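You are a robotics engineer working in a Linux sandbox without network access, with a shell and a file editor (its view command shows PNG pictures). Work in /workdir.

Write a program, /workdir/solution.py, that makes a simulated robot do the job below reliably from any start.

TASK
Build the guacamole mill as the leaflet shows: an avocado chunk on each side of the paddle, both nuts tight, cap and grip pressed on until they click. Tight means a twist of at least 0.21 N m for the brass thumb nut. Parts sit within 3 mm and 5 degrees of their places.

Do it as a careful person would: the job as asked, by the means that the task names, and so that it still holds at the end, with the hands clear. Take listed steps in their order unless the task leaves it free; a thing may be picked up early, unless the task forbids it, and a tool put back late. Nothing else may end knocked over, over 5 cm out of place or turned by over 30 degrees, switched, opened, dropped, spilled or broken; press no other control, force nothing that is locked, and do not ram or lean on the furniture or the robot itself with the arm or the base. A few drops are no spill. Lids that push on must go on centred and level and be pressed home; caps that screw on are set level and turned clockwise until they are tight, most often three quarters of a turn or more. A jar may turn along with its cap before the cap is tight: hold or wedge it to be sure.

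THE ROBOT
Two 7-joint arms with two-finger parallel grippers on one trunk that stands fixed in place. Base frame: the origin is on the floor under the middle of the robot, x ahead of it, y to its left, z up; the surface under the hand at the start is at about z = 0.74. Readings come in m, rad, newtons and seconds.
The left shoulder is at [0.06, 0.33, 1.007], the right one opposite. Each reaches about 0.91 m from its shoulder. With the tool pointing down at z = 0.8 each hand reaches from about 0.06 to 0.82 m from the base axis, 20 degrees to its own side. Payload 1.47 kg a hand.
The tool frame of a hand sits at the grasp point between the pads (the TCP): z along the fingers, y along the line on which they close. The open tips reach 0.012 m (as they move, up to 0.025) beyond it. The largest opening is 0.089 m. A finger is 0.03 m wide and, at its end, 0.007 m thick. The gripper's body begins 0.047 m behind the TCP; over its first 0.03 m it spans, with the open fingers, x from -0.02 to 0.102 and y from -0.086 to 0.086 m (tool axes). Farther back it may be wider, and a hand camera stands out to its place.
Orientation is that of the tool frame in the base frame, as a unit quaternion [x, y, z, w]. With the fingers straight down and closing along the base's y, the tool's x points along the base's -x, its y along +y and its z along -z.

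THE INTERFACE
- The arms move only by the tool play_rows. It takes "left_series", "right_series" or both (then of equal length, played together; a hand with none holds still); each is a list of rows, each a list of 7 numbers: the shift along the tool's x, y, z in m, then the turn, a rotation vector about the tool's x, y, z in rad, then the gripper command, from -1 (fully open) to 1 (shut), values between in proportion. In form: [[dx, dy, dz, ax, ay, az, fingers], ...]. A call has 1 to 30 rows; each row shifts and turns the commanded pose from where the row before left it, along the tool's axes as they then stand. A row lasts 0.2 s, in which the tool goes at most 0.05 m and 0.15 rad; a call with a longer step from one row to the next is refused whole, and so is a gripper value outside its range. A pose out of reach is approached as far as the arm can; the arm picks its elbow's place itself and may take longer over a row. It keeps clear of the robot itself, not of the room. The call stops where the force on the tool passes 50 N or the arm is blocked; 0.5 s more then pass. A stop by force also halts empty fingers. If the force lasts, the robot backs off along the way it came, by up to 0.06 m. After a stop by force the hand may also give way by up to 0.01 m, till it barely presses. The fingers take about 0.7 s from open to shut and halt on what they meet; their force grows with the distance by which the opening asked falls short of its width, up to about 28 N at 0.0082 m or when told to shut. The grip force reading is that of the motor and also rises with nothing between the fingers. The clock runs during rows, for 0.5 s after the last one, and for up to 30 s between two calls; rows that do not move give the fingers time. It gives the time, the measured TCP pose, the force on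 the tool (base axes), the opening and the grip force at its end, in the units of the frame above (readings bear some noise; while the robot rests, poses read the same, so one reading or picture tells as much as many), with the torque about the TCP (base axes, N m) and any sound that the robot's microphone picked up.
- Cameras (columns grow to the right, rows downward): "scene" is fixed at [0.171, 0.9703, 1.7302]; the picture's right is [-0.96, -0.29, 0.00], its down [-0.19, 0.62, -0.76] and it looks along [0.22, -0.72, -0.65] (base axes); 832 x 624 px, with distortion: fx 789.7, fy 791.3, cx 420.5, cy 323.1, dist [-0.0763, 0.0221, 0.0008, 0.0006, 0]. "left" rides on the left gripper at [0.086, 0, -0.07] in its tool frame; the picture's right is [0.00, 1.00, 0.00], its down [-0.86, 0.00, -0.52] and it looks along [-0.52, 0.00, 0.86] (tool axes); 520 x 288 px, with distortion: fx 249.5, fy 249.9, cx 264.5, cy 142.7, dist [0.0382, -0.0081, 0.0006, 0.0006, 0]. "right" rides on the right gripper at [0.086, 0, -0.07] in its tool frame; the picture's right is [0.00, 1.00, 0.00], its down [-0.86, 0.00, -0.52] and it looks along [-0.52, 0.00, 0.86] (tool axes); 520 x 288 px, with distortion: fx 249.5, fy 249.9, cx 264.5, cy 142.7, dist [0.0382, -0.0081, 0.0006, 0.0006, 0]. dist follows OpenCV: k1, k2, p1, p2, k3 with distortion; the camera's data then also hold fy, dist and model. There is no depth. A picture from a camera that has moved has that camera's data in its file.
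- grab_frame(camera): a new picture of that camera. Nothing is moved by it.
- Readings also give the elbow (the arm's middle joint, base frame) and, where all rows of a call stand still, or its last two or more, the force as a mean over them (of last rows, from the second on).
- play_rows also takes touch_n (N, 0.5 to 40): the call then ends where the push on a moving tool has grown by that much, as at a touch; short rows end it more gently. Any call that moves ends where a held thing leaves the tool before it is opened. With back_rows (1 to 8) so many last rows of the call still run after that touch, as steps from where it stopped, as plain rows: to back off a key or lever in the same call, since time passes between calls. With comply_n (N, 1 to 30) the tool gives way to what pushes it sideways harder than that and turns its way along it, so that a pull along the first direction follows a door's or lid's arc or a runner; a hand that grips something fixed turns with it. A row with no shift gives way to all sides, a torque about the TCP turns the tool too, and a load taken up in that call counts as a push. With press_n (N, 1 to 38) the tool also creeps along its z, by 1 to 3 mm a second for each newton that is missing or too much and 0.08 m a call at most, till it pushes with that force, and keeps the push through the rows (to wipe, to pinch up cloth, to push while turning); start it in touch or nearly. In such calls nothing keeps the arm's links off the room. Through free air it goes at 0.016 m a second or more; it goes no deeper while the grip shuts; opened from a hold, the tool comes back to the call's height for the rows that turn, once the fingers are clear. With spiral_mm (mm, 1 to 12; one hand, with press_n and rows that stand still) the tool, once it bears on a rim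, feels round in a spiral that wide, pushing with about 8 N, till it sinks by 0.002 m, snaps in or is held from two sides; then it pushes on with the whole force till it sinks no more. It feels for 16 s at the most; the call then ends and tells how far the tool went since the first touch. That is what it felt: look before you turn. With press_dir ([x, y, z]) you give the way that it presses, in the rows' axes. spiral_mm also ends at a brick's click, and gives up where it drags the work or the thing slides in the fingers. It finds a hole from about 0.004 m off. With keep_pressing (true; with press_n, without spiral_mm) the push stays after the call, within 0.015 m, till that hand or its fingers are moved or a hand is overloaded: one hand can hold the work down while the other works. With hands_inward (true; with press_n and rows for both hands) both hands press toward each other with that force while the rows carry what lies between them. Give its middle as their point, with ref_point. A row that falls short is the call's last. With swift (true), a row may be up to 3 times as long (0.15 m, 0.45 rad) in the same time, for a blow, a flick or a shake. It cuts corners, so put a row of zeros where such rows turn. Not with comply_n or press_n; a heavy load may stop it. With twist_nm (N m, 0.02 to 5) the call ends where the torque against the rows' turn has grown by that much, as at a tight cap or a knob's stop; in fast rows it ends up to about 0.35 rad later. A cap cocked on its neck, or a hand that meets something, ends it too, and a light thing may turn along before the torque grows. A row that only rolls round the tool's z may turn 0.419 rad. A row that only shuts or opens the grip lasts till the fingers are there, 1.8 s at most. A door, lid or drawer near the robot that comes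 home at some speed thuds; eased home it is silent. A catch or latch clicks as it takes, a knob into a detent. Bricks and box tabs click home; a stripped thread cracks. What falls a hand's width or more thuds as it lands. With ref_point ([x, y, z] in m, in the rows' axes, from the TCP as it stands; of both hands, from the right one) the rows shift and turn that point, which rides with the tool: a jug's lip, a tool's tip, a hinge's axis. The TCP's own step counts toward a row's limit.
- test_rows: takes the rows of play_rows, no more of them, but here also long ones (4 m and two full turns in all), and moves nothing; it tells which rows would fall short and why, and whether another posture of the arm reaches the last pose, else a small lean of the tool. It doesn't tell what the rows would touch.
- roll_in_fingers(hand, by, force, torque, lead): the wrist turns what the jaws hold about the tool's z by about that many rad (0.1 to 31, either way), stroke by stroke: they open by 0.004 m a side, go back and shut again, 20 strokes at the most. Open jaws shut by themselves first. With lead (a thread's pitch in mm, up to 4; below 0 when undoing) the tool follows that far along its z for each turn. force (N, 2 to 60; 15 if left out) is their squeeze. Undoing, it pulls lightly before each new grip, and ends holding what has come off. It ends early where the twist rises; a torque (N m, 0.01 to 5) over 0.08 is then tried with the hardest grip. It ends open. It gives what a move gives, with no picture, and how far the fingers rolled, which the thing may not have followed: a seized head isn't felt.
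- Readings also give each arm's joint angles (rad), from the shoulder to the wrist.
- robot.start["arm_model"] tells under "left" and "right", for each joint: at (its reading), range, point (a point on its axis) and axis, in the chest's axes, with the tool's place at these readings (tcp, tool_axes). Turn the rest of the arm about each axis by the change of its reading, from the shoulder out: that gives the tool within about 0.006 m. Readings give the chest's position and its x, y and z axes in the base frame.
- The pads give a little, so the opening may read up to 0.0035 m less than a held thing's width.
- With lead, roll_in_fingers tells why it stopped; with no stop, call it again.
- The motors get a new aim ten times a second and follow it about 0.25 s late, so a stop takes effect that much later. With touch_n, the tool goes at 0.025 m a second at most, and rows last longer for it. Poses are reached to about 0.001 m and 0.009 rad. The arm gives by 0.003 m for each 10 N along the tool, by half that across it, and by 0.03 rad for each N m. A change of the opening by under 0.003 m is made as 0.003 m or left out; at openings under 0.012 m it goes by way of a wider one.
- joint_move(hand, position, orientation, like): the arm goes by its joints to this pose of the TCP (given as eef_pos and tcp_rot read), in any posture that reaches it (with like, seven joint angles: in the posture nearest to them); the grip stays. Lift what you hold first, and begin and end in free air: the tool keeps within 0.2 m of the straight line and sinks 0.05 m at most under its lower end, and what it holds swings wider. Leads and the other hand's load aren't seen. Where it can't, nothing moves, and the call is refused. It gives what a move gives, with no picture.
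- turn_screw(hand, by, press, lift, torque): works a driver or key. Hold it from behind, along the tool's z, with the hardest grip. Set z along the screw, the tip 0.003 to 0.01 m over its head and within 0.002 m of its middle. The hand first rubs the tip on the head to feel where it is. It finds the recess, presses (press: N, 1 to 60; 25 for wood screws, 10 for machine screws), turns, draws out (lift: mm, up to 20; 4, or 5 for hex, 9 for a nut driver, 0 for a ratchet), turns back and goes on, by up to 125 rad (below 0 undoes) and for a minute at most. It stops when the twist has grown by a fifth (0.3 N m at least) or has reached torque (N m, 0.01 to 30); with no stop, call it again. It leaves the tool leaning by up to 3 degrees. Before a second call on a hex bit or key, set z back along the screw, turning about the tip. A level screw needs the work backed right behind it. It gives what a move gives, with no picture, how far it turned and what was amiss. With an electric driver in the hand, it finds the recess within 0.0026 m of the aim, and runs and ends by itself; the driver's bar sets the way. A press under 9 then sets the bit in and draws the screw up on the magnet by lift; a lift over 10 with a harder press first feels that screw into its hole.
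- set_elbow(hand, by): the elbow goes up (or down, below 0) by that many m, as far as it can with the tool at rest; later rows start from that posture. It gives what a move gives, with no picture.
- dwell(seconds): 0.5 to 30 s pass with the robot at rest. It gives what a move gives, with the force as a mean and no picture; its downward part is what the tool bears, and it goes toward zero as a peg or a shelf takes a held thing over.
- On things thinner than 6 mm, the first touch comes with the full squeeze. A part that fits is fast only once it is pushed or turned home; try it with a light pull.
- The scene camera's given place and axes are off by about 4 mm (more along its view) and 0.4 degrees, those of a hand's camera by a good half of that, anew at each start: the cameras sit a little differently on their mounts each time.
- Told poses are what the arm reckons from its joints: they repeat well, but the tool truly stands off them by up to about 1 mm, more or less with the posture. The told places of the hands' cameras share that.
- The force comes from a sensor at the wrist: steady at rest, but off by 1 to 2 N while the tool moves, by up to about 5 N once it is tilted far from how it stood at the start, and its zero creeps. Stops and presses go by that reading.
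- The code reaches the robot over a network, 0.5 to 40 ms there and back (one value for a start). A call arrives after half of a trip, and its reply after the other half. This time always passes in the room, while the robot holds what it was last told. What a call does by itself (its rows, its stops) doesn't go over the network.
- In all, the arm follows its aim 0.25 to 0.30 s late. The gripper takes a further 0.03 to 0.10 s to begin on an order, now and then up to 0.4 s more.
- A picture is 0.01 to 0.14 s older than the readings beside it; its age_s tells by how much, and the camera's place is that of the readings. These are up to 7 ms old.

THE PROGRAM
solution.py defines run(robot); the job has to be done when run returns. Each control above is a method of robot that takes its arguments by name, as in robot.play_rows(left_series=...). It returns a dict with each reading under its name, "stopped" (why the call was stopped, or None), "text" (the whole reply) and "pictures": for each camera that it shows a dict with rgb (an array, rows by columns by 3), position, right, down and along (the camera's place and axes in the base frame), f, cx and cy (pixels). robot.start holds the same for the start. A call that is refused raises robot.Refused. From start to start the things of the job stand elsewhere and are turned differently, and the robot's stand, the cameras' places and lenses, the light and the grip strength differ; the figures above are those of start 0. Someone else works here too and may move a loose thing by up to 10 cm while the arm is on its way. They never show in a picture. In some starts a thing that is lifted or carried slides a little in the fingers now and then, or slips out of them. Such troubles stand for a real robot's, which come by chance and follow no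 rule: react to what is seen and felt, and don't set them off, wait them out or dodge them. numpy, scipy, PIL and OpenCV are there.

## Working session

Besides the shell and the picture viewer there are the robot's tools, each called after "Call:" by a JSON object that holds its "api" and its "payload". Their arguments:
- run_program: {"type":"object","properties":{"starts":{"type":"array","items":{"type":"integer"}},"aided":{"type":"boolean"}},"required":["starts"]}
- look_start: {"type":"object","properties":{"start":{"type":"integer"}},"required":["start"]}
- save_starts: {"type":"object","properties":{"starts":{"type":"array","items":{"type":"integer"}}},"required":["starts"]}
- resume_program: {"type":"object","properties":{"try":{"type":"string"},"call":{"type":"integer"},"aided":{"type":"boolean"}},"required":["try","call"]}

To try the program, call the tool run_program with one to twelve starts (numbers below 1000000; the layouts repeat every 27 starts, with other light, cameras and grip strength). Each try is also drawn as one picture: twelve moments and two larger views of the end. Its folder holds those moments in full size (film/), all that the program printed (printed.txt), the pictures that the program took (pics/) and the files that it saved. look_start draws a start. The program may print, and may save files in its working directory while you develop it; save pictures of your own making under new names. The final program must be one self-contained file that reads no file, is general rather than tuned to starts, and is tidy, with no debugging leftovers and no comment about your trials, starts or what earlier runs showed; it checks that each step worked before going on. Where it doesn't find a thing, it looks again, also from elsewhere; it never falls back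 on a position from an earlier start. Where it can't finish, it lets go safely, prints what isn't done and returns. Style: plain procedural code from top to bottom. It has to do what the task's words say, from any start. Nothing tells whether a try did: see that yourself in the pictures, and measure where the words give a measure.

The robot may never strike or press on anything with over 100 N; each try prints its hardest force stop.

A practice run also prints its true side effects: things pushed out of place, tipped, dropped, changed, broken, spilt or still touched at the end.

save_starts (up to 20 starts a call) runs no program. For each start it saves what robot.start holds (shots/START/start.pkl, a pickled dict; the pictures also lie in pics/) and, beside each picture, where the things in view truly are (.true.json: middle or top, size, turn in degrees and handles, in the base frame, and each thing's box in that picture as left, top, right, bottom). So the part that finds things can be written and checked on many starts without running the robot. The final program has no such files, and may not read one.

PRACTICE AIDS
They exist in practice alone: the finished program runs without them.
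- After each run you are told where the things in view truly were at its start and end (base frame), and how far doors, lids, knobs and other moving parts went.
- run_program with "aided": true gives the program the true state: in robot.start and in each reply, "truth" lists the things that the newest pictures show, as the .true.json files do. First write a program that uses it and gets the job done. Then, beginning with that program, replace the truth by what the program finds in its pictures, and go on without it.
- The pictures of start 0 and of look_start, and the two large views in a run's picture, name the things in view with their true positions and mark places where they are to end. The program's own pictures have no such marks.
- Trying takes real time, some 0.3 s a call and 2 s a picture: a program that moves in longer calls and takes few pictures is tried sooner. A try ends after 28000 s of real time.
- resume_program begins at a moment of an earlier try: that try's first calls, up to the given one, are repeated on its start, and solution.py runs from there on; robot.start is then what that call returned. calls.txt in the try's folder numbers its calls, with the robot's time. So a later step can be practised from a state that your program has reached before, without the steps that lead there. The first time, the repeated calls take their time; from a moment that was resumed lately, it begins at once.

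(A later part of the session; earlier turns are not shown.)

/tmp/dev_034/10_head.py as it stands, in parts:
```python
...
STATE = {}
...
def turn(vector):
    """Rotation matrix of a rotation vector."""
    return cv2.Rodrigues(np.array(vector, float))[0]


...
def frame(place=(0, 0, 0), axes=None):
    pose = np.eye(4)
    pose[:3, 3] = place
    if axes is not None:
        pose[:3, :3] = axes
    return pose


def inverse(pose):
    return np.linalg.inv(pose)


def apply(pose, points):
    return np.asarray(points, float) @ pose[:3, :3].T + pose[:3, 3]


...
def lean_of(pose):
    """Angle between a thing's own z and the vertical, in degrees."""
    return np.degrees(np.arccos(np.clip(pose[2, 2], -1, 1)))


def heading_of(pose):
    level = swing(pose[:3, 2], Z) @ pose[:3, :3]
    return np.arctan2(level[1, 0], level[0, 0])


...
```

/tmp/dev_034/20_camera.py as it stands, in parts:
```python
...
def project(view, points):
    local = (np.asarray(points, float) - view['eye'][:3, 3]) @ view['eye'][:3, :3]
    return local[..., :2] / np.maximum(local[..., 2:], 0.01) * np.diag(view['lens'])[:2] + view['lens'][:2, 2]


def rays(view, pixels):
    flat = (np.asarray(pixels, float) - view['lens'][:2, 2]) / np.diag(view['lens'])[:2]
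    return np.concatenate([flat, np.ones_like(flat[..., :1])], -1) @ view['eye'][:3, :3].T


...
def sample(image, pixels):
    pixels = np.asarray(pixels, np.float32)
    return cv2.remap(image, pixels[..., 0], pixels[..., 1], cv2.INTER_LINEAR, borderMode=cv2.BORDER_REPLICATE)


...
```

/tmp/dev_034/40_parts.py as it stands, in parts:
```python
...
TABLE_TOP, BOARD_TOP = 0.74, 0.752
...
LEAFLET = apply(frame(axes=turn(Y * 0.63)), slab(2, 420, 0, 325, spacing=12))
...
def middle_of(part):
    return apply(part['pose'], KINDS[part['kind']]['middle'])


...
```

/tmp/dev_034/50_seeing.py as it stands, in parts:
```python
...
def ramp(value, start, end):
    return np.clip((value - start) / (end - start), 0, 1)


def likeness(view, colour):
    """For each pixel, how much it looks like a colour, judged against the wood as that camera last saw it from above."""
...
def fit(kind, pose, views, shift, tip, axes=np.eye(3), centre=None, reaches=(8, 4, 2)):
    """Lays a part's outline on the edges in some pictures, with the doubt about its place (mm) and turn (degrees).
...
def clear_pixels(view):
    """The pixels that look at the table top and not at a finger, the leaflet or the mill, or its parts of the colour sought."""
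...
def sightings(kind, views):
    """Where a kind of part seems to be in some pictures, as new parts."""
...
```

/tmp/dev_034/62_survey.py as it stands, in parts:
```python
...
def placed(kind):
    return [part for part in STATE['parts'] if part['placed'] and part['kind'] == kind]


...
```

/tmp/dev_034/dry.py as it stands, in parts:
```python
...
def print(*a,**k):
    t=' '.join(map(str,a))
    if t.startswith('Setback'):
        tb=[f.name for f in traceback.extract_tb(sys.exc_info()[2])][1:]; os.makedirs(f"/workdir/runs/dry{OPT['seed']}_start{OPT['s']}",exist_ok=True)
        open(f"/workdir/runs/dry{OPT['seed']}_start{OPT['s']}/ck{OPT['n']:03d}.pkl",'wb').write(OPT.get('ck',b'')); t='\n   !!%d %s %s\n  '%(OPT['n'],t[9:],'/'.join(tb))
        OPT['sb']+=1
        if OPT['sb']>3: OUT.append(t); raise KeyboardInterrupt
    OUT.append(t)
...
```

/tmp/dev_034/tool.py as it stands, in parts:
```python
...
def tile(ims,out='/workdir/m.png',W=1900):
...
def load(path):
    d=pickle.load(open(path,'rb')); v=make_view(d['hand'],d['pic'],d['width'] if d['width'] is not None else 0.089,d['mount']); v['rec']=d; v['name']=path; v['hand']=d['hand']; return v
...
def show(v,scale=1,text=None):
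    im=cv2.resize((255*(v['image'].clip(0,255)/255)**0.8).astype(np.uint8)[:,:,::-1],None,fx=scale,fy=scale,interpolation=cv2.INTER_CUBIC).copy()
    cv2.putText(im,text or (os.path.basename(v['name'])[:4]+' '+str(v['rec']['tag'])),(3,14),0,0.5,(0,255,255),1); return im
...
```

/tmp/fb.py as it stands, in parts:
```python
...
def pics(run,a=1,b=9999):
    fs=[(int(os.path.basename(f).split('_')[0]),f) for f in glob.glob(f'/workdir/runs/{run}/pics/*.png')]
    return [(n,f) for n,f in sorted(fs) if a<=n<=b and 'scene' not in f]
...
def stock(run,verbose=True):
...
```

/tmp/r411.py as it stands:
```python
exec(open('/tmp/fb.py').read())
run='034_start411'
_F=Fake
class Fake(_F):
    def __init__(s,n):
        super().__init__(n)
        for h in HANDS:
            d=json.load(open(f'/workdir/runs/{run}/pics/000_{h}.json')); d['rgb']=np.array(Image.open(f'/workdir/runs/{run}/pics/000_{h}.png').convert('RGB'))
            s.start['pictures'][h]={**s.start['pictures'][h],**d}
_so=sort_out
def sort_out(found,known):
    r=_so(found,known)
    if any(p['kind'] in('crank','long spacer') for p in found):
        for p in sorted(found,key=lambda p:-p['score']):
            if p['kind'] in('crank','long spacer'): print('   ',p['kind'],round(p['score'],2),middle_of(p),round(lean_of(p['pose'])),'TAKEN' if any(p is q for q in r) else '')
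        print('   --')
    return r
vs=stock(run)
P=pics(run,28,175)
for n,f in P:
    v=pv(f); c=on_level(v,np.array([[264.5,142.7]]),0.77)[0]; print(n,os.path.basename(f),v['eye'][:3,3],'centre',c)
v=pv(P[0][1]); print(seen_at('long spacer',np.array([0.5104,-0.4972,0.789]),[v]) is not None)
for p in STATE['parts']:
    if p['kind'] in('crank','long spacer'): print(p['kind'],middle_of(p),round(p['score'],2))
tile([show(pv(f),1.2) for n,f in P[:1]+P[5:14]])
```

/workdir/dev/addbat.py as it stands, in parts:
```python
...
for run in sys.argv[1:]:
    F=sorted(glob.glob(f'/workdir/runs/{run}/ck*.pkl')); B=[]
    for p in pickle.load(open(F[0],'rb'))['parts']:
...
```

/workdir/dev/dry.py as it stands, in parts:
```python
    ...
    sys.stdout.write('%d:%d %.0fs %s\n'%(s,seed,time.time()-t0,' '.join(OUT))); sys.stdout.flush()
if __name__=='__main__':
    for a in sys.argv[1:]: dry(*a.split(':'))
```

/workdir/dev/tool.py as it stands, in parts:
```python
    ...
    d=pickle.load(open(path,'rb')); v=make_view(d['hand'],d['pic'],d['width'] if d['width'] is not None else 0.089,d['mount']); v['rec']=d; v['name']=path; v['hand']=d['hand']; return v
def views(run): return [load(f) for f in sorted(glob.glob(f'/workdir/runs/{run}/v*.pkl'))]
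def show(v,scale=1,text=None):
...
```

View /workdir/m.png

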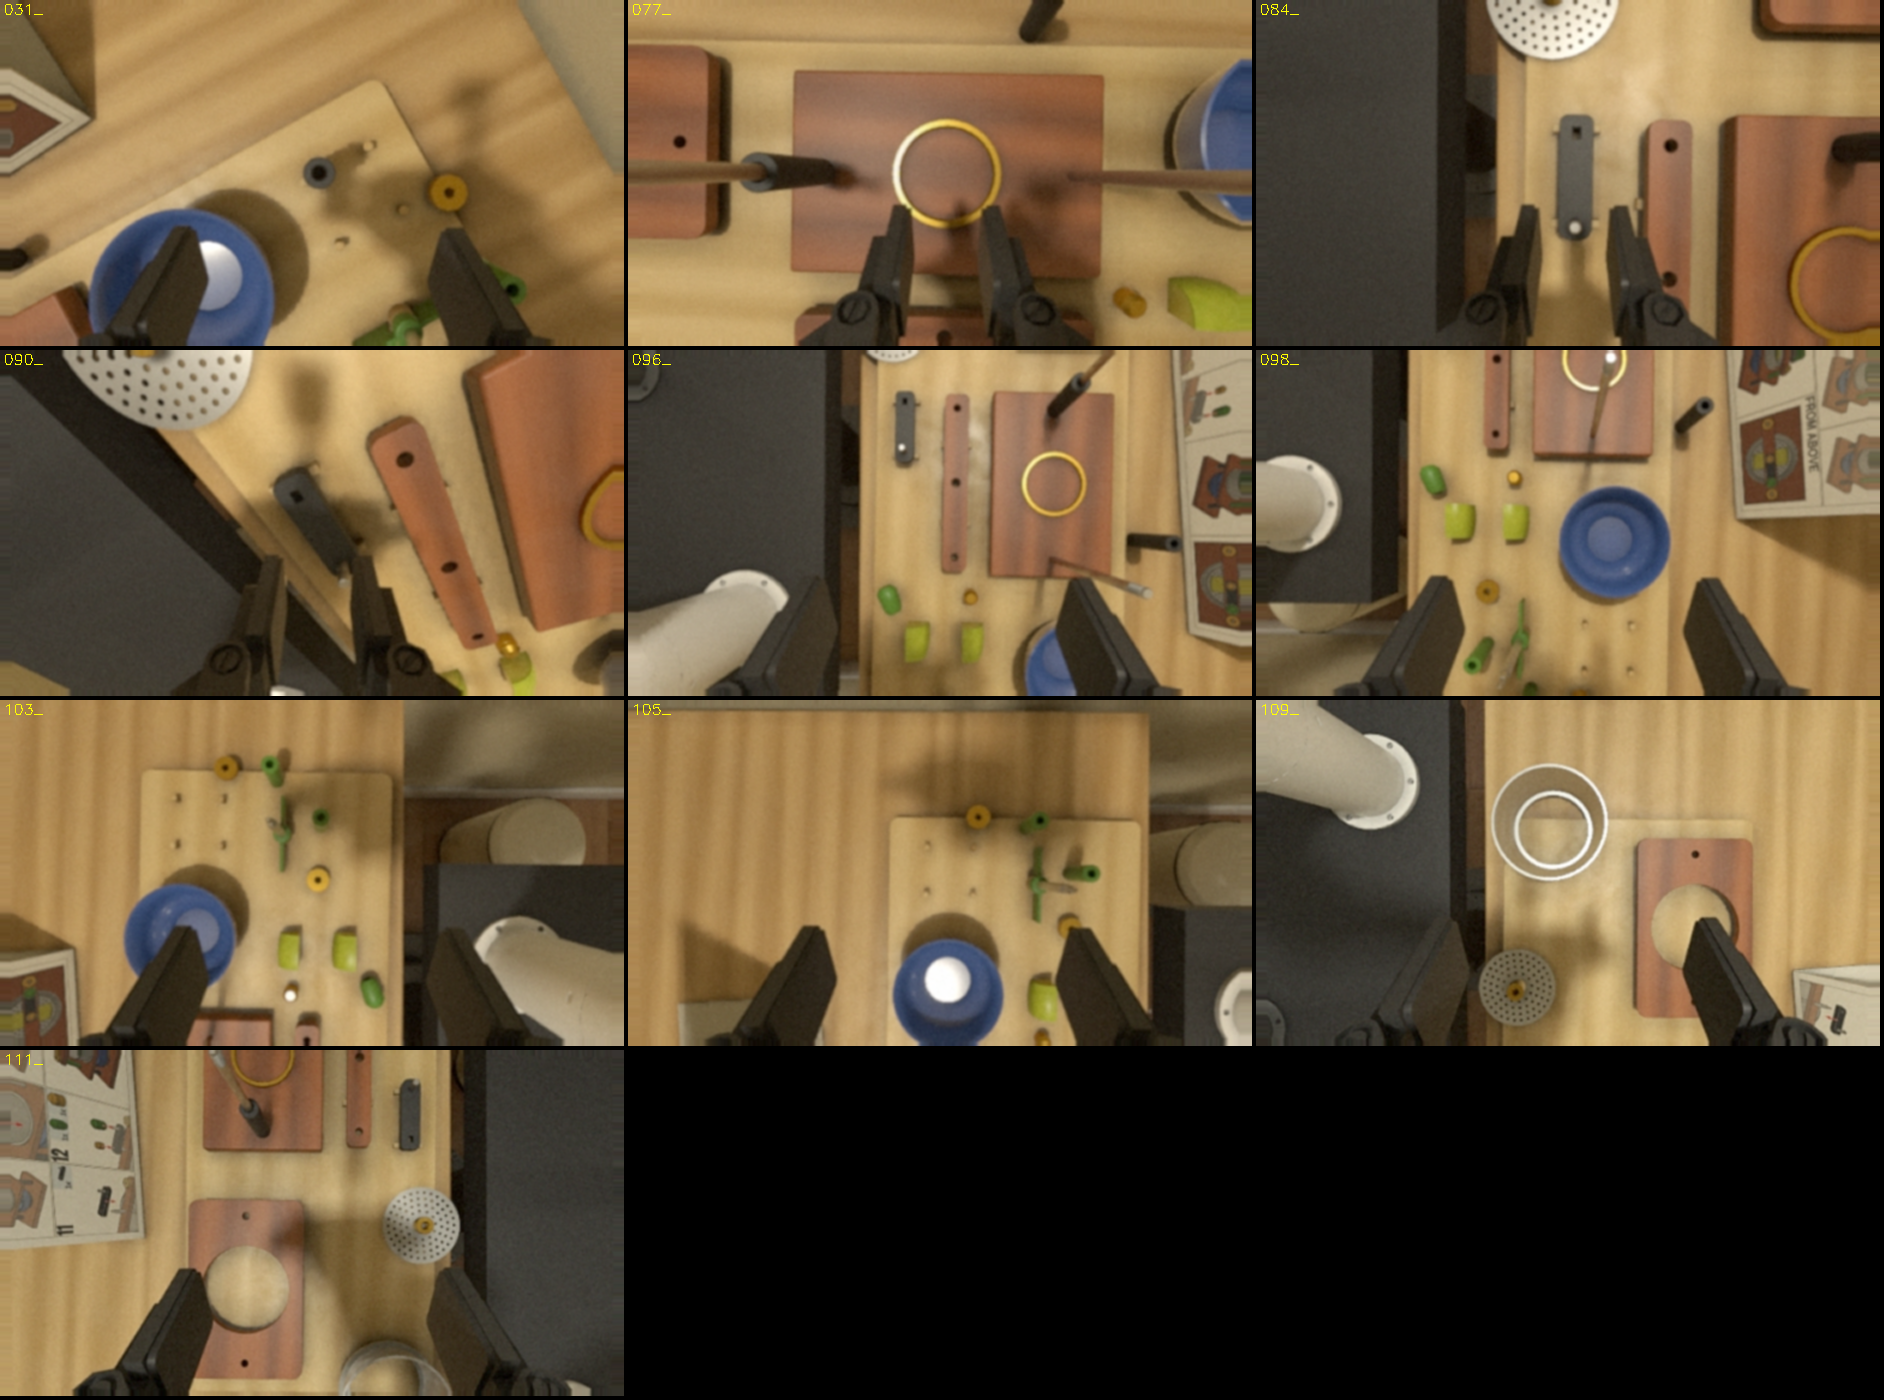

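```bash
cd /workdir; cat > /tmp/r411b.py <<'E'
exec(open('/tmp/r411.py').read().split('vs=stock(run)')[0])
_pv=pv
def pv(f,w=0.0888): return _pv(f,w)
vs=stock(run,False)
lf=placed('leaflet')[0]; print('leaflet',lf['pose'][:3,3],np.degrees(heading_of(lf['pose'])))
ims=[]
for v in vs:
    im=show(v,1.1); v.pop('clear',None); m=cv2.resize(clear_pixels(v),im.shape[1::-1])[...,None]; ims.append(np.uint8(im*(0.45+0.55*m)))
tile(ims)
for a,b in ((96,111),(128,143),(155,169)):
    V=[pv(f) for n,f in pics(run,a,b)]
    print(a,[(round(p['score'],2),middle_of(p),round(lean_of(p['pose']))) for p in sightings('long spacer',V)])
E
OMP_NUM_THREADS=1 python3 /tmp/r411b.py; python3 - <<'E'
import json,glob
for f in glob.glob('/workdir/shots/411/pics/*true.json'):
    d=json.load(open(f)); d=d if isinstance(d,list) else d.get('things',d)
    for t in d:
        if 'leaf' in t['name']: print(t)
E
```

```text
    long spacer 0.84 [ 0.2728 -0.0798  0.7617] 90 TAKEN
    long spacer 0.84 [ 0.2728 -0.0798  0.7617] 90 
    crank 0.78 [ 0.2746 -0.0803  0.767 ] 0 
    long spacer 0.75 [ 0.5112 -0.4989  0.7894] 0 TAKEN
    crank 0.75 [ 0.2746 -0.0804  0.7669] 0 
    crank 0.74 [ 0.2727 -0.0799  0.758 ] 0 
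    crank 0.72 [ 0.2727 -0.0803  0.758 ] 0 
   --
leaflet [ 0.5908 -0.0547  0.74  ] -18.407947773951648
96 [(np.float64(0.88), array([ 0.274 , -0.0795,  0.7619]), 90), (np.float64(0.88), array([ 0.274 , -0.0795,  0.7619]), 90)]
128 [(np.float64(0.64), array([ 0.2733, -0.0812,  0.7619]), 90), (np.float64(0.64), array([ 0.2733, -0.0811,  0.7619]), 90), (np.float64(0.47), array([0.5688, 0.4954, 0.7498]), 90), (np.float64(0.47), array([0.5688, 0.4954, 0.7498]), 90)]
155 [(np.float64(0.45), array([ 0.2771, -0.0472,  0.7895]), 0), (np.float64(0.44), array([ 0.2751, -0.114 ,  0.7895]), 0), (np.float64(0.72), array([ 0.2739, -0.0854,  0.7619]), 90), (np.float64(0.71), array([ 0.274 , -0.0839,  0.7618]), 90)]
```

View /workdir/m.png

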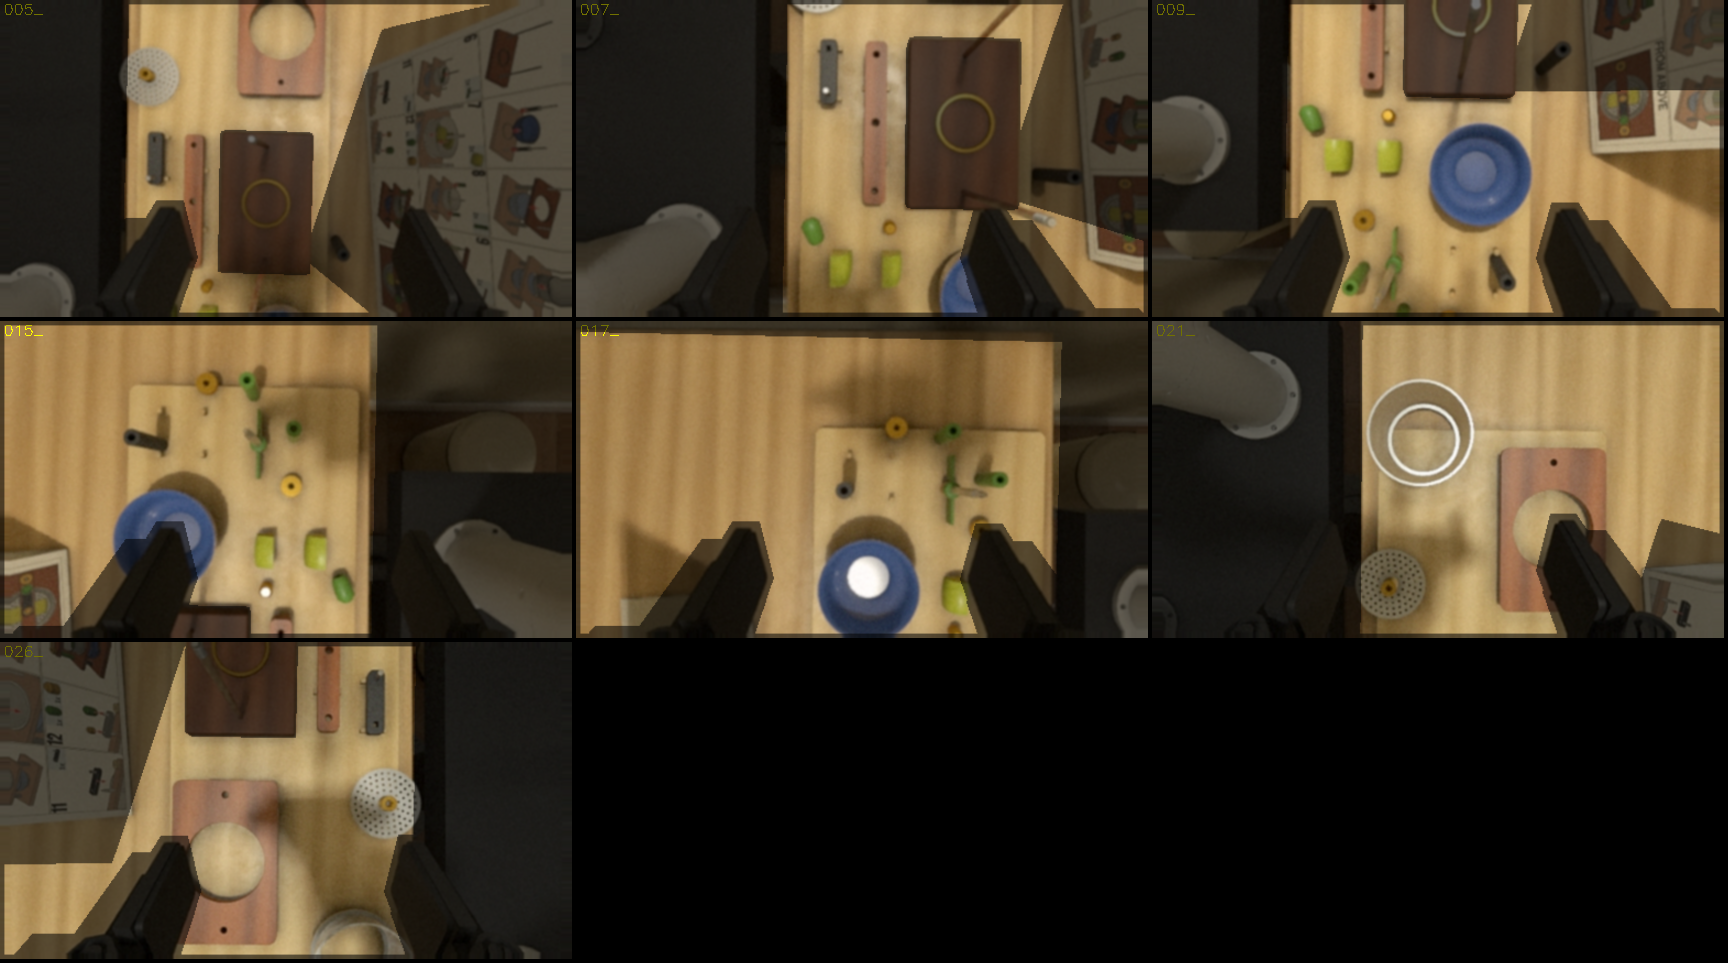

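```bash
cd /workdir; ls shots | tr '\n' ' '; cat dev/20_camera.py | head -80; python3 - <<'E'
import json,glob,numpy as np
out={}
for s in sorted(int(x.split('/')[-1]) for x in glob.glob('/workdir/shots/*') if x.split('/')[-1].isdigit()):
    T={}
    for f in glob.glob(f'/workdir/shots/{s}/pics/*true.json'):
        d=json.load(open(f)); d=d if isinstance(d,list) else d.get('things',d)
        for t in d: T[t['name']]=t
    if 'mill leaflet' in T and 'mill base' in T:
        l,b=T['mill leaflet'],T['mill base']; print(s,s%27,np.round(np.array(l['centre'])-b['centre'],3),l['yaw'],b['yaw'],l.get('size'))
    else: print(s,'no leaflet' if 'mill leaflet' not in T else 'no base')
E
```

```text
0 1 10 11 12 13 14 15 16 17 18 19 2 20 21 22 23 24 25 26 27 28 29 3 30 31 32 33 34 35 36 37 38 39 4 410 411 414 415 416 5 55 56 58 6 60 61 62 63 64 67 69 7 70 71 73 74 75 76 77 78 79 8 9 
# ---------------------------------------------------------------- the hand cameras

CAMERA_DIP = 0.5435
CAMERA_MOUNT = frame([0.086, 0, -0.07], turn(-Y * CAMERA_DIP) @ turn(Z * np.pi / 2))
FULL_OPENING = 0.089
# Straight stretches of the outline of one fully open finger, in the tool's axes.
FINGER_EDGES = MM * np.array([
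    [[15.0, -51.6, 11.54], [15.0, -47.6, 11.54]], [[9.0, -44.4, 11.15], [-11.0, -44.4, 11.09]],
    [[-13.88, -44.4, 7.0], [-13.99, -44.4, -12.0]], [[15.0, -52.3, -1.0], [15.0, -52.3, 8.0]],
    [[15.0, -53.28, -22.0], [15.0, -53.23, -8.0]]])


def tip_reach(opening):
    """How far the finger tips reach beyond the TCP at an opening."""
    return np.sqrt(0.055 ** 2 - (opening / 2 - 0.009) ** 2) - 0.0305


def make_view(hand, picture, opening, mount):
    """A picture freed of its distortion, with the poses of its tool and its camera."""
    lens = np.array([[picture['f'], 0, picture['cx']], [0, picture['fy'], picture['cy']], [0, 0, 1]])
    maps = cv2.initUndistortRectifyMap(lens, np.array(picture['dist'], float), None, lens,
                                       picture['rgb'].shape[1::-1], cv2.CV_32FC1)
    image = cv2.remap(picture['rgb'].astype(np.float32), *maps, cv2.INTER_CUBIC, borderMode=cv2.BORDER_REPLICATE)
    axes = Rotation.from_matrix(np.array([picture['right'], picture['down'], picture['along']]).T).as_matrix()
    tool = frame(picture['position'], axes) @ inverse(CAMERA_MOUNT)
    return {'image': cv2.GaussianBlur(np.maximum(image, 0), (0, 0), 0.7), 'lens': lens, 'tool': tool,
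            'eye': tool @ mount, 'hand': hand, 'opening': opening, 'maps': {}}


def project(view, points):
    local = (np.asarray(points, float) - view['eye'][:3, 3]) @ view['eye'][:3, :3]
    return local[..., :2] / np.maximum(local[..., 2:], 0.01) * np.diag(view['lens'])[:2] + view['lens'][:2, 2]


def rays(view, pixels):
    flat = (np.asarray(pixels, float) - view['lens'][:2, 2]) / np.diag(view['lens'])[:2]
    return np.concatenate([flat, np.ones_like(flat[..., :1])], -1) @ view['eye'][:3, :3].T


def on_level(view, pixels, z):
    """Where the rays of pixels meet the level plane at height z."""
    way = rays(view, pixels)
    return view['eye'][:3, 3] + way * (z - view['eye'][2, 3]) / np.minimum(way[..., 2:], -1e-6)


def sample(image, pixels):
    pixels = np.asarray(pixels, np.float32)
    return cv2.remap(image, pixels[..., 0], pixels[..., 1], cv2.INTER_LINEAR, borderMode=cv2.BORDER_REPLICATE)


def visible(view, points, margin=1.2 * MM):
    """Which points lie inside the picture and not behind a finger."""
    pixels = project(view, points)
    height, width = view['image'].shape[:2]
    seen = (pixels > 5).all(1) & (pixels < [width - 6, height - 6]).all(1)
    to_tool = inverse(view['tool'])
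    eye = apply(to_tool, view['eye'][:3, 3])
    way = apply(to_tool, points) - eye + 1e-9
    for low, high in finger_boxes(view['opening']):
        a, b = (low - margin - eye) / way, (high + margin - eye) / way
        enter, leave = np.minimum(a, b).max(1), np.maximum(a, b).min(1)
        seen &= (enter > leave) | (enter > 1)
    return seen


def finger_boxes(opening):
    """Both fingers as boxes (low corner, high corner) in the tool's axes."""
    half, tip = opening / 2, tip_reach(opening)
    one = np.array([[[-0.015, half, tip - 0.011], [0.015, half + 0.0075, tip]],
                    [[-0.016, half, tip - 0.045], [0.016, half + 0.0135, tip - 0.011]],
                    [[-0.013, half - 0.001, -0.06], [0.013, half + 0.028, tip - 0.041]]])
    return np.concatenate([one, np.sort(one * [1, -1, 1], axis=1)])


def find_edges(view, pixels, normals, reach, likeness):
    """Along each outward normal: the offset of the edge at which likeness falls, and its strength."""
    steps = np.arange(-reach - 3, reach + 3.01, 0.5)
    line = pixels[:, None] + steps[None, :, None] * normals[:, None]
    colour = sample(view['image'], line)
0 no leaflet
1 no leaflet
2 no leaflet
3 no leaflet
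4 no leaflet
5 no leaflet
6 no leaflet
7 no leaflet
8 no leaflet
9 no leaflet
10 no leaflet
11 no leaflet
12 no leaflet
13 no leaflet
14 no leaflet
15 no leaflet
16 no leaflet
17 no leaflet
18 no leaflet
19 no leaflet
20 no leaflet
21 no leaflet
22 no leaflet
23 no leaflet
24 no leaflet
25 no leaflet
26 no leaflet
27 no leaflet
28 no leaflet
29 no leaflet
30 no leaflet
31 no leaflet
32 no leaflet
33 no leaflet
34 no leaflet
35 no leaflet
36 no leaflet
37 no leaflet
38 no leaflet
39 no leaflet
55 no leaflet
56 no leaflet
58 no leaflet
60 no leaflet
61 no leaflet
62 no leaflet
63 no leaflet
64 no leaflet
67 no leaflet
69 no leaflet
70 no leaflet
71 no leaflet
73 no leaflet
74 no leaflet
75 no leaflet
76 no leaflet
77 no leaflet
78 no leaflet
79 no leaflet
410 no leaflet
411 no leaflet
414 no leaflet
415 no leaflet
416 no leaflet
```

```bash
cd /workdir; ls runs | sed 's/_start.*//' | uniq -c | tail -14 | tr '\n' ' '; cat dev/z.py | head -20; cat > /tmp/lf.py <<'E'
exec(open('/tmp/fb.py').read())
import time
def new_leaflet(views):
    pixels = np.stack(np.meshgrid(np.arange(3, 520, 5), np.arange(3, 288, 5)), -1)
    gains = np.hstack([(sample(clear_pixels(view), pixels) * (sample(likeness(view, 'paper'), pixels) - 0.2)).ravel() for view in views])
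    ways = np.vstack([rays(view, pixels).reshape(-1, 3) for view in views])
    eyes = np.repeat([view['eye'][:3, 3] for view in views], pixels[..., 0].size, 0)
    bins, found = np.arange(-0.42, 0.42, 0.005), []
    for x in np.arange(0.1, 0.27, 0.006):
        for heading in np.arange(-0.36, 0.37, 0.02):
            pose = STATE['bench'] @ frame([x, 0, TABLE_TOP - BOARD_TOP], turn(Z * heading))
            sheet = pose @ frame(axes=turn(Y * 0.63))
            eye, way = apply(inverse(sheet), eyes), ways @ sheet[:3, :3]
            hits = eye - way * eye[:, :1] / np.maximum(way[:, :1], 1e-6)
            on = (hits[:, 2] > 0) & (hits[:, 2] < 0.325) & (eye[:,0]<0)
            sums = np.convolve(np.histogram(hits[on, 1], bins, weights=gains[on])[0], np.ones(84), 'valid')
            found.append((sums.max(), pose @ frame(Y * (bins[sums.argmax()] + 0.21))))
    return max(found, key=lambda pair: pair[0])
def survey_of(run):
    ck=sorted(glob.glob(f'/workdir/runs/{run}/ck*.pkl'))[0]; d=pickle.load(open(ck,'rb')); n=int(ck[-7:-4])
    STATE.update({k:v for k,v in d.items() if k not in('start',)})
    vs=[load(f) for f in sorted(glob.glob(f'/workdir/runs/{run}/v*.pkl')) if int(f[-7:-4] if f[-8]=='v' else 9999)<=n]
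    old=placed('leaflet')[0]['pose']; STATE['parts']=placed('base'); return vs,old
def loc(p): q=inverse(STATE['bench'])@p; return '%.3f %6.3f %5.1f'%(q[0,3],q[1,3],np.degrees(heading_of(q)))
if __name__=='__main__':
  for run in sys.argv[1:]:
    vs,old=survey_of(run); t=time.time(); s,p=new_leaflet(vs); t=time.time()-t
    q,sh=fit('leaflet',p,vs,(8,8,0.1),(0.1,0.1,3))
    print(run,int(run.split('start')[1])%27,'old',loc(old),'| new',loc(p),round(s),'| fit',loc(q),round(sh,2),'%.1fs'%t,flush=True)
E
OMP_NUM_THREADS=1 python3 /tmp/lf.py $(ls runs | grep '^033_') 036_start411
```

```text
      4 025       4 026       4 027      12 029      12 030      12 031      12 032      12 033      12 034       1 036       3 dry0       3 dry1       1 dry5       1 dry6 exec(open('/workdir/dev/tool.py').read())
import re
def looks(run,a,b):
    return [int(m[1]) for m in re.finditer(r'#(\d+) look',open(f'runs/{run}/log.txt').read()) if a<=int(m[1])<=b]
def zoom(run,n,kind,scale=3,pad=30,model=True):
    v=at(run,n); im=show(v,scale); H=STATE['held']
    P=[(v['tool']@H['pose'] if H and p is H['part'] else p['pose']) for p in STATE['parts'] if p['kind']==kind]
    if model:
        for p in P: draw(im,v,kind,p,scale)
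    c=crop(im,v,kind,P[0],scale,pad); cv2.putText(c,str(n),(3,14),0,0.5,(0,255,255),1); return c
033_start324 0 old 0.169  0.079  -0.3 | new 0.165  0.075   1.1 1585 | fit 0.169  0.079  -0.3 0.78 1.3s
033_start325 1 old 0.167 -0.045   3.1 | new 0.174 -0.015 -13.8 1846 | fit 0.182 -0.012 -12.8 0.7 1.3s
033_start329 5 old 0.149 -0.001   7.3 | new 0.166  0.073 -13.8 2210 | fit 0.170  0.073 -12.1 0.58 1.4s
033_start331 7 old 0.157  0.034  -5.4 | new 0.178  0.035  -9.2 1614 | fit 0.183  0.036  -8.3 0.71 1.1s
033_start335 11 old 0.163  0.030  -4.8 | new 0.168  0.065  -6.9 1941 | fit 0.171  0.068  -6.7 0.73 1.2s
033_start336 12 old 0.140  0.083   4.1 | new 0.104  0.045  -4.6 2485 | fit 0.106  0.043  -3.6 0.18 1.4s
033_start338 14 old 0.143  0.069  -5.0 | new 0.199 -0.010  14.9 1696 | fit 0.204 -0.011  14.9 0.6 1.3s
033_start340 16 old 0.187  0.001   2.6 | new 0.184  0.000   2.3 1704 | fit 0.187  0.001   2.6 0.76 1.3s
033_start342 18 old 0.172  0.144  -0.9 | new 0.168  0.100  -1.1 1395 | fit 0.171  0.101  -0.4 0.69 1.3s
033_start344 20 old 0.140  0.064   0.2 | new 0.158  0.134  -6.9 1814 | fit 0.162  0.136  -7.0 0.66 1.3s
033_start346 22 old 0.117  0.049 -11.7 | new 0.167 -0.005   8.0 1796 | fit 0.169 -0.008   8.5 0.68 1.2s
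033_start350 26 old 0.147  0.068  -1.2 | new 0.143  0.065  -1.1 1796 | fit 0.147  0.068  -1.2 0.73 1.2s
036_start411 6 old 0.175  0.098   4.4 | new 0.176  0.020   5.7 1978 | fit 0.181  0.020   4.5 0.62 1.3s
```

```bash
cd /workdir; cat > /tmp/lf2.py <<'E'
__name__='x'
exec(open('/tmp/lf.py').read())
ims=[]
for run in sys.argv[1:]:
    vs,old=survey_of(run); s,p=new_leaflet(vs); q,sh=fit('leaflet',p,vs,(8,8,0.1),(0.1,0.1,3))
    for v in (vs[0],vs[-5],vs[-1]):
        im=show(v,0.6,run[-3:]); m=likeness(v,'paper')*clear_pixels(v); 
        for pose,col in((old,(0,0,255)),(q,(0,255,0))):
            cv2.polylines(im,[cv2.convexHull(np.int32(project(v,apply(pose,LEAFLET))*0.6))],True,col,1)
        ims.append(im)
        ims.append(np.uint8(cv2.resize(m,im.shape[1::-1])[...,None]*np.array([255,255,255])))
tile(ims)
E
OMP_NUM_THREADS=1 python3 /tmp/lf2.py 033_start325 033_start329 033_start336 033_start338 033_start344 033_start346 036_start411
```

```text
(no output)
```

View /workdir/m.png

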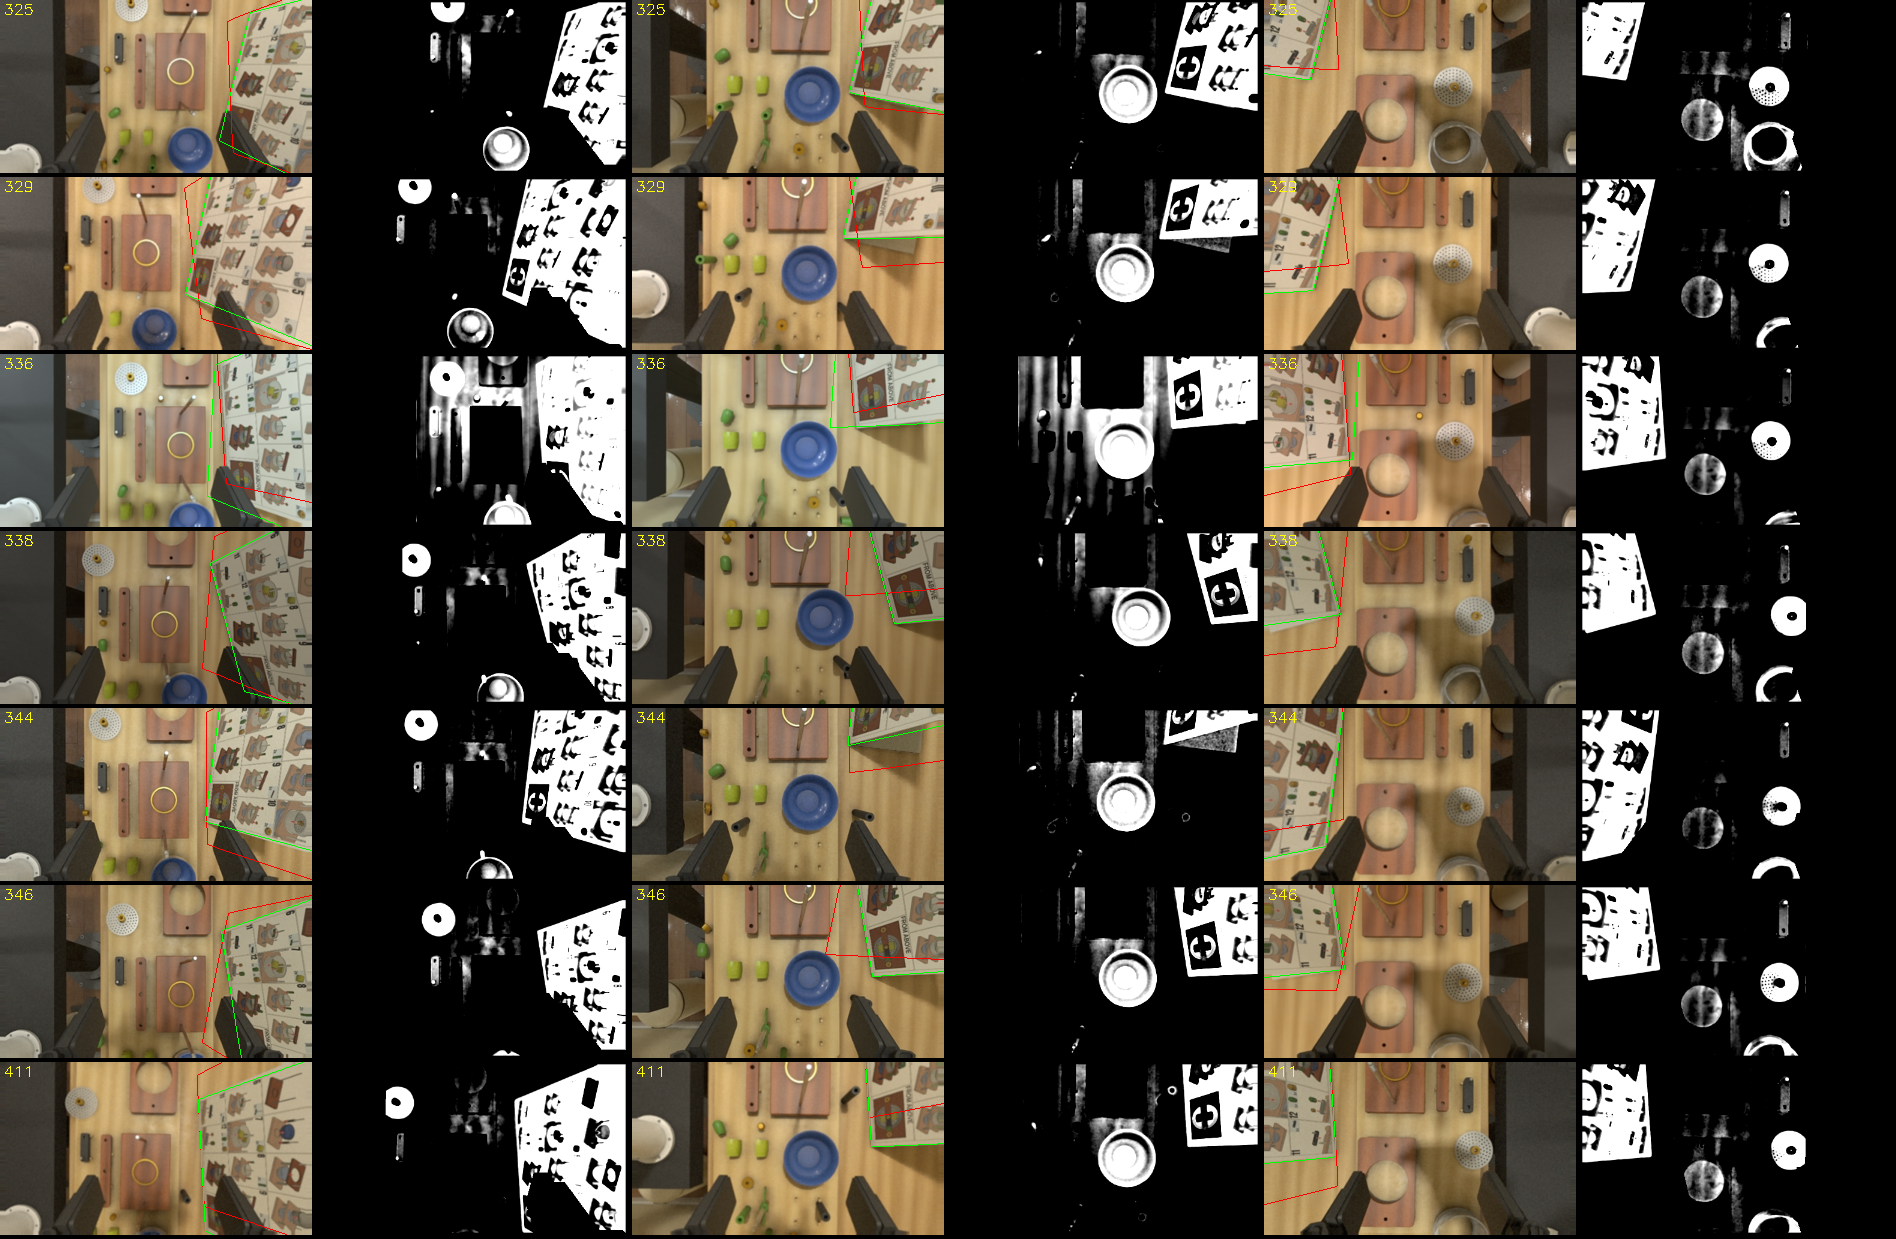

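```bash
cd /workdir; cat > /tmp/lf3.py <<'E'
__name__='x'
exec(open('/tmp/lf.py').read())
_lk=likeness
def variant(vs,a,b):
    for v in vs:
        _lk(v,'paper')
        if 'yr' not in v:
            logs=np.log(cv2.GaussianBlur(v['image'],(0,0),0.6)+6); sh=np.stack([logs.mean(2),logs[...,0]-logs[...,1],logs[...,1]-logs[...,2]])
            l,r,y=sh-np.float32(STATE['wood'][v['hand']])[:,None,None]; v['yr']=(y+r,l)
        v['maps']['paper']=np.float32(ramp(v['yr'][0],a,b)*ramp(v['yr'][1],-1.0,-0.6))
for run in sys.argv[1:]:
    vs,old=survey_of(run); out=[]
    for a,b in((-0.1,-0.25),(-0.2,-0.32)):
        variant(vs,a,b); s,p=new_leaflet(vs); q,sh=fit('leaflet',p,vs,(8,8,0.1),(0.1,0.1,3)); out.append('%s s%4d sh%.2f'%(loc(q),s,sh))
    print('%2d'%(int(run.split('start')[1])%27),run,'old',loc(old),'|',' | '.join(out),flush=True)
E
R=$(ls runs | grep -E '^03[0-3]_'); (OMP_NUM_THREADS=1 python3 /tmp/lf3.py $(echo "$R" | head -24) > /tmp/a.txt &  OMP_NUM_THREADS=1 python3 /tmp/lf3.py $(echo "$R" | tail -24) > /tmp/b.txt; wait); sort -n /tmp/a.txt /tmp/b.txt
```

```text
 0 033_start324 old 0.169  0.079  -0.3 | 0.169  0.079  -0.3 s1585 sh0.78 | 0.169  0.079  -0.3 s1391 sh0.74
 1 030_start217 old 0.122 -0.046  -3.7 | 0.182 -0.014 -13.0 s1754 sh0.64 | 0.182 -0.013 -13.0 s1560 sh0.65
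 1 031_start271 old 0.163 -0.040   3.9 | 0.180 -0.013 -13.3 s1881 sh0.71 | 0.181 -0.013 -13.3 s1693 sh0.70
 1 033_start325 old 0.167 -0.045   3.1 | 0.182 -0.012 -12.8 s1845 sh0.70 | 0.182 -0.012 -12.9 s1653 sh0.71
 2 031_start272 old 0.189 -0.042   3.1 | 0.188 -0.005   0.7 s1817 sh0.54 | 0.190 -0.006   1.9 s1621 sh0.56
 3 032_start300 old 0.156  0.097  -1.8 | 0.159  0.098  -0.8 s1731 sh0.71 | 0.158  0.098  -0.4 s1546 sh0.69
 4 030_start220 old 0.187 -0.025  -4.6 | 0.187 -0.025  -4.6 s2067 sh0.86 | 0.187 -0.025  -4.6 s1849 sh0.88
 4 031_start274 old 0.184 -0.027  -4.8 | 0.184 -0.027  -4.9 s1979 sh0.85 | 0.184 -0.027  -4.8 s1754 sh0.82
 5 032_start302 old 0.117  0.015   5.7 | 0.169  0.071 -13.0 s2141 sh0.59 | 0.169  0.071 -13.0 s1924 sh0.60
 5 033_start329 old 0.149 -0.001   7.3 | 0.170  0.073 -12.1 s2210 sh0.58 | 0.170  0.073 -12.1 s2001 sh0.59
 6 030_start222 old 0.146  0.045  15.3 | 0.183  0.018   4.5 s1850 sh0.65 | 0.183  0.018   4.5 s1662 sh0.64
 6 031_start276 old 0.179  0.054   4.6 | 0.184  0.018   4.5 s1946 sh0.70 | 0.184  0.018   4.5 s1760 sh0.70
 7 030_start223 old 0.164  0.020   3.4 | 0.181  0.033  -8.2 s1558 sh0.66 | 0.181  0.034  -8.3 s1376 sh0.65
 7 031_start277 old 0.151 -0.022   2.4 | 0.181  0.032  -8.9 s1573 sh0.77 | 0.181  0.032  -8.8 s1393 sh0.78
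 7 033_start331 old 0.157  0.034  -5.4 | 0.183  0.036  -8.3 s1613 sh0.71 | 0.183  0.036  -8.3 s1409 sh0.73
 8 031_start278 old 0.191 -0.005 -10.7 | 0.195 -0.006  -9.2 s1651 sh0.60 | 0.195 -0.006  -9.2 s1466 sh0.60
 8 032_start305 old 0.144 -0.063  12.4 | 0.195 -0.005  -7.1 s1739 sh0.42 | 0.195 -0.005  -6.9 s1535 sh0.36
 9 030_start225 old 0.170  0.110   8.4 | 0.175  0.069   8.4 s1596 sh0.77 | 0.175  0.069   8.4 s1426 sh0.77
 9 031_start279 old 0.176  0.066   9.0 | 0.178  0.068   8.4 s1700 sh0.58 | 0.178  0.067   8.4 s1517 sh0.59
10 030_start226 old 0.149  0.167   1.6 | 0.152  0.120   1.7 s1631 sh0.59 | 0.152  0.120   1.7 s1441 sh0.58
10 031_start280 old 0.151  0.124   1.9 | 0.151  0.124   1.9 s1675 sh0.67 | 0.151  0.125   1.9 s1492 sh0.66
11 033_start335 old 0.163  0.030  -4.8 | 0.171  0.068  -6.7 s1941 sh0.73 | 0.171  0.068  -6.6 s1719 sh0.73
12 033_start336 old 0.140  0.083   4.1 | 0.106  0.043  -3.6 s2484 sh0.18 | 0.142  0.040   4.0 s2274 sh0.61
13 030_start229 old 0.168 -0.023  -0.1 | 0.182  0.038   8.3 s1643 sh0.70 | 0.182  0.038   8.3 s1478 sh0.71
13 031_start283 old 0.142 -0.033  -0.2 | 0.187  0.038   8.4 s1650 sh0.68 | 0.187  0.038   8.4 s1490 sh0.69
14 033_start338 old 0.143  0.069  -5.0 | 0.204 -0.011  14.9 s1696 sh0.60 | 0.204 -0.011  14.9 s1556 sh0.61
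15 031_start285 old 0.157  0.115  -3.7 | 0.179  0.131 -10.4 s1603 sh0.69 | 0.179  0.131 -10.4 s1441 sh0.64
15 032_start312 old 0.160  0.118  -5.2 | 0.175  0.129 -10.2 s1533 sh0.61 | 0.175  0.129 -10.2 s1362 sh0.60
16 030_start232 old 0.187  0.003   2.0 | 0.190  0.002   2.7 s1740 sh0.66 | 0.190  0.002   2.7 s1544 sh0.67
16 031_start286 old 0.186 -0.001   2.6 | 0.186 -0.001   2.5 s1633 sh0.65 | 0.186 -0.001   2.5 s1450 sh0.63
16 033_start340 old 0.187  0.001   2.6 | 0.187  0.001   2.6 s1703 sh0.76 | 0.187  0.001   2.6 s1495 sh0.77
17 031_start287 old 0.142 -0.039  -2.2 | 0.170 -0.025  -8.8 s1846 sh0.64 | 0.170 -0.025  -8.8 s1638 sh0.64
17 032_start314 old 0.182 -0.073  21.3 | 0.170 -0.023  -8.9 s1892 sh0.74 | 0.170 -0.023  -8.9 s1684 sh0.74
18 033_start342 old 0.172  0.144  -0.9 | 0.171  0.101  -0.4 s1395 sh0.69 | 0.171  0.101  -0.4 s1262 sh0.68
19 030_start235 old 0.125  0.059 -11.9 | 0.162  0.033   1.0 s1983 sh0.69 | 0.162  0.033   1.0 s1781 sh0.71
19 032_start289 old 0.159  0.034   1.3 | 0.161  0.034   0.8 s1986 sh0.78 | 0.161  0.034   0.8 s1805 sh0.77
20 032_start290 old 0.155  0.068  -7.0 | 0.164  0.136  -7.0 s1823 sh0.65 | 0.164  0.136  -7.0 s1610 sh0.65
20 033_start344 old 0.140  0.064   0.2 | 0.162  0.136  -7.0 s1813 sh0.66 | 0.162  0.136  -7.0 s1601 sh0.66
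21 030_start237 old 0.163  0.060   2.4 | 0.165  0.018   2.3 s2000 sh0.72 | 0.165  0.018   2.3 s1775 sh0.74
21 032_start291 old 0.163  0.060   2.2 | 0.165  0.018   2.2 s1954 sh0.68 | 0.165  0.018   2.3 s1730 sh0.69
22 030_start238 old 0.110  0.088 -22.8 | 0.170 -0.012   8.6 s1901 sh0.60 | 0.170 -0.012   8.6 s1710 sh0.61
22 032_start292 old 0.114  0.047 -11.5 | 0.167 -0.010   8.5 s1837 sh0.67 | 0.167 -0.010   8.5 s1649 sh0.65
22 033_start346 old 0.117  0.049 -11.7 | 0.169 -0.008   8.5 s1796 sh0.68 | 0.169 -0.008   8.5 s1626 sh0.65
23 032_start293 old 0.180 -0.012  -2.5 | 0.204  0.005 -10.1 s1388 sh0.78 | 0.204  0.005 -10.1 s1246 sh0.78
24 030_start240 old 0.113 -0.009   4.3 | 0.178 -0.008   5.7 s1974 sh0.75 | 0.178 -0.008   5.7 s1751 sh0.75
24 032_start294 old 0.153  0.030  -2.8 | 0.177 -0.010   5.8 s1936 sh0.57 | 0.177 -0.010   5.8 s1721 sh0.58
25 032_start295 old 0.176 -0.003  12.8 | 0.177 -0.003  12.9 s1586 sh0.65 | 0.176 -0.004  12.9 s1428 sh0.64
26 033_start350 old 0.147  0.068  -1.2 | 0.147  0.068  -1.2 s1796 sh0.73 | 0.147  0.068  -1.2 s1603 sh0.74
```

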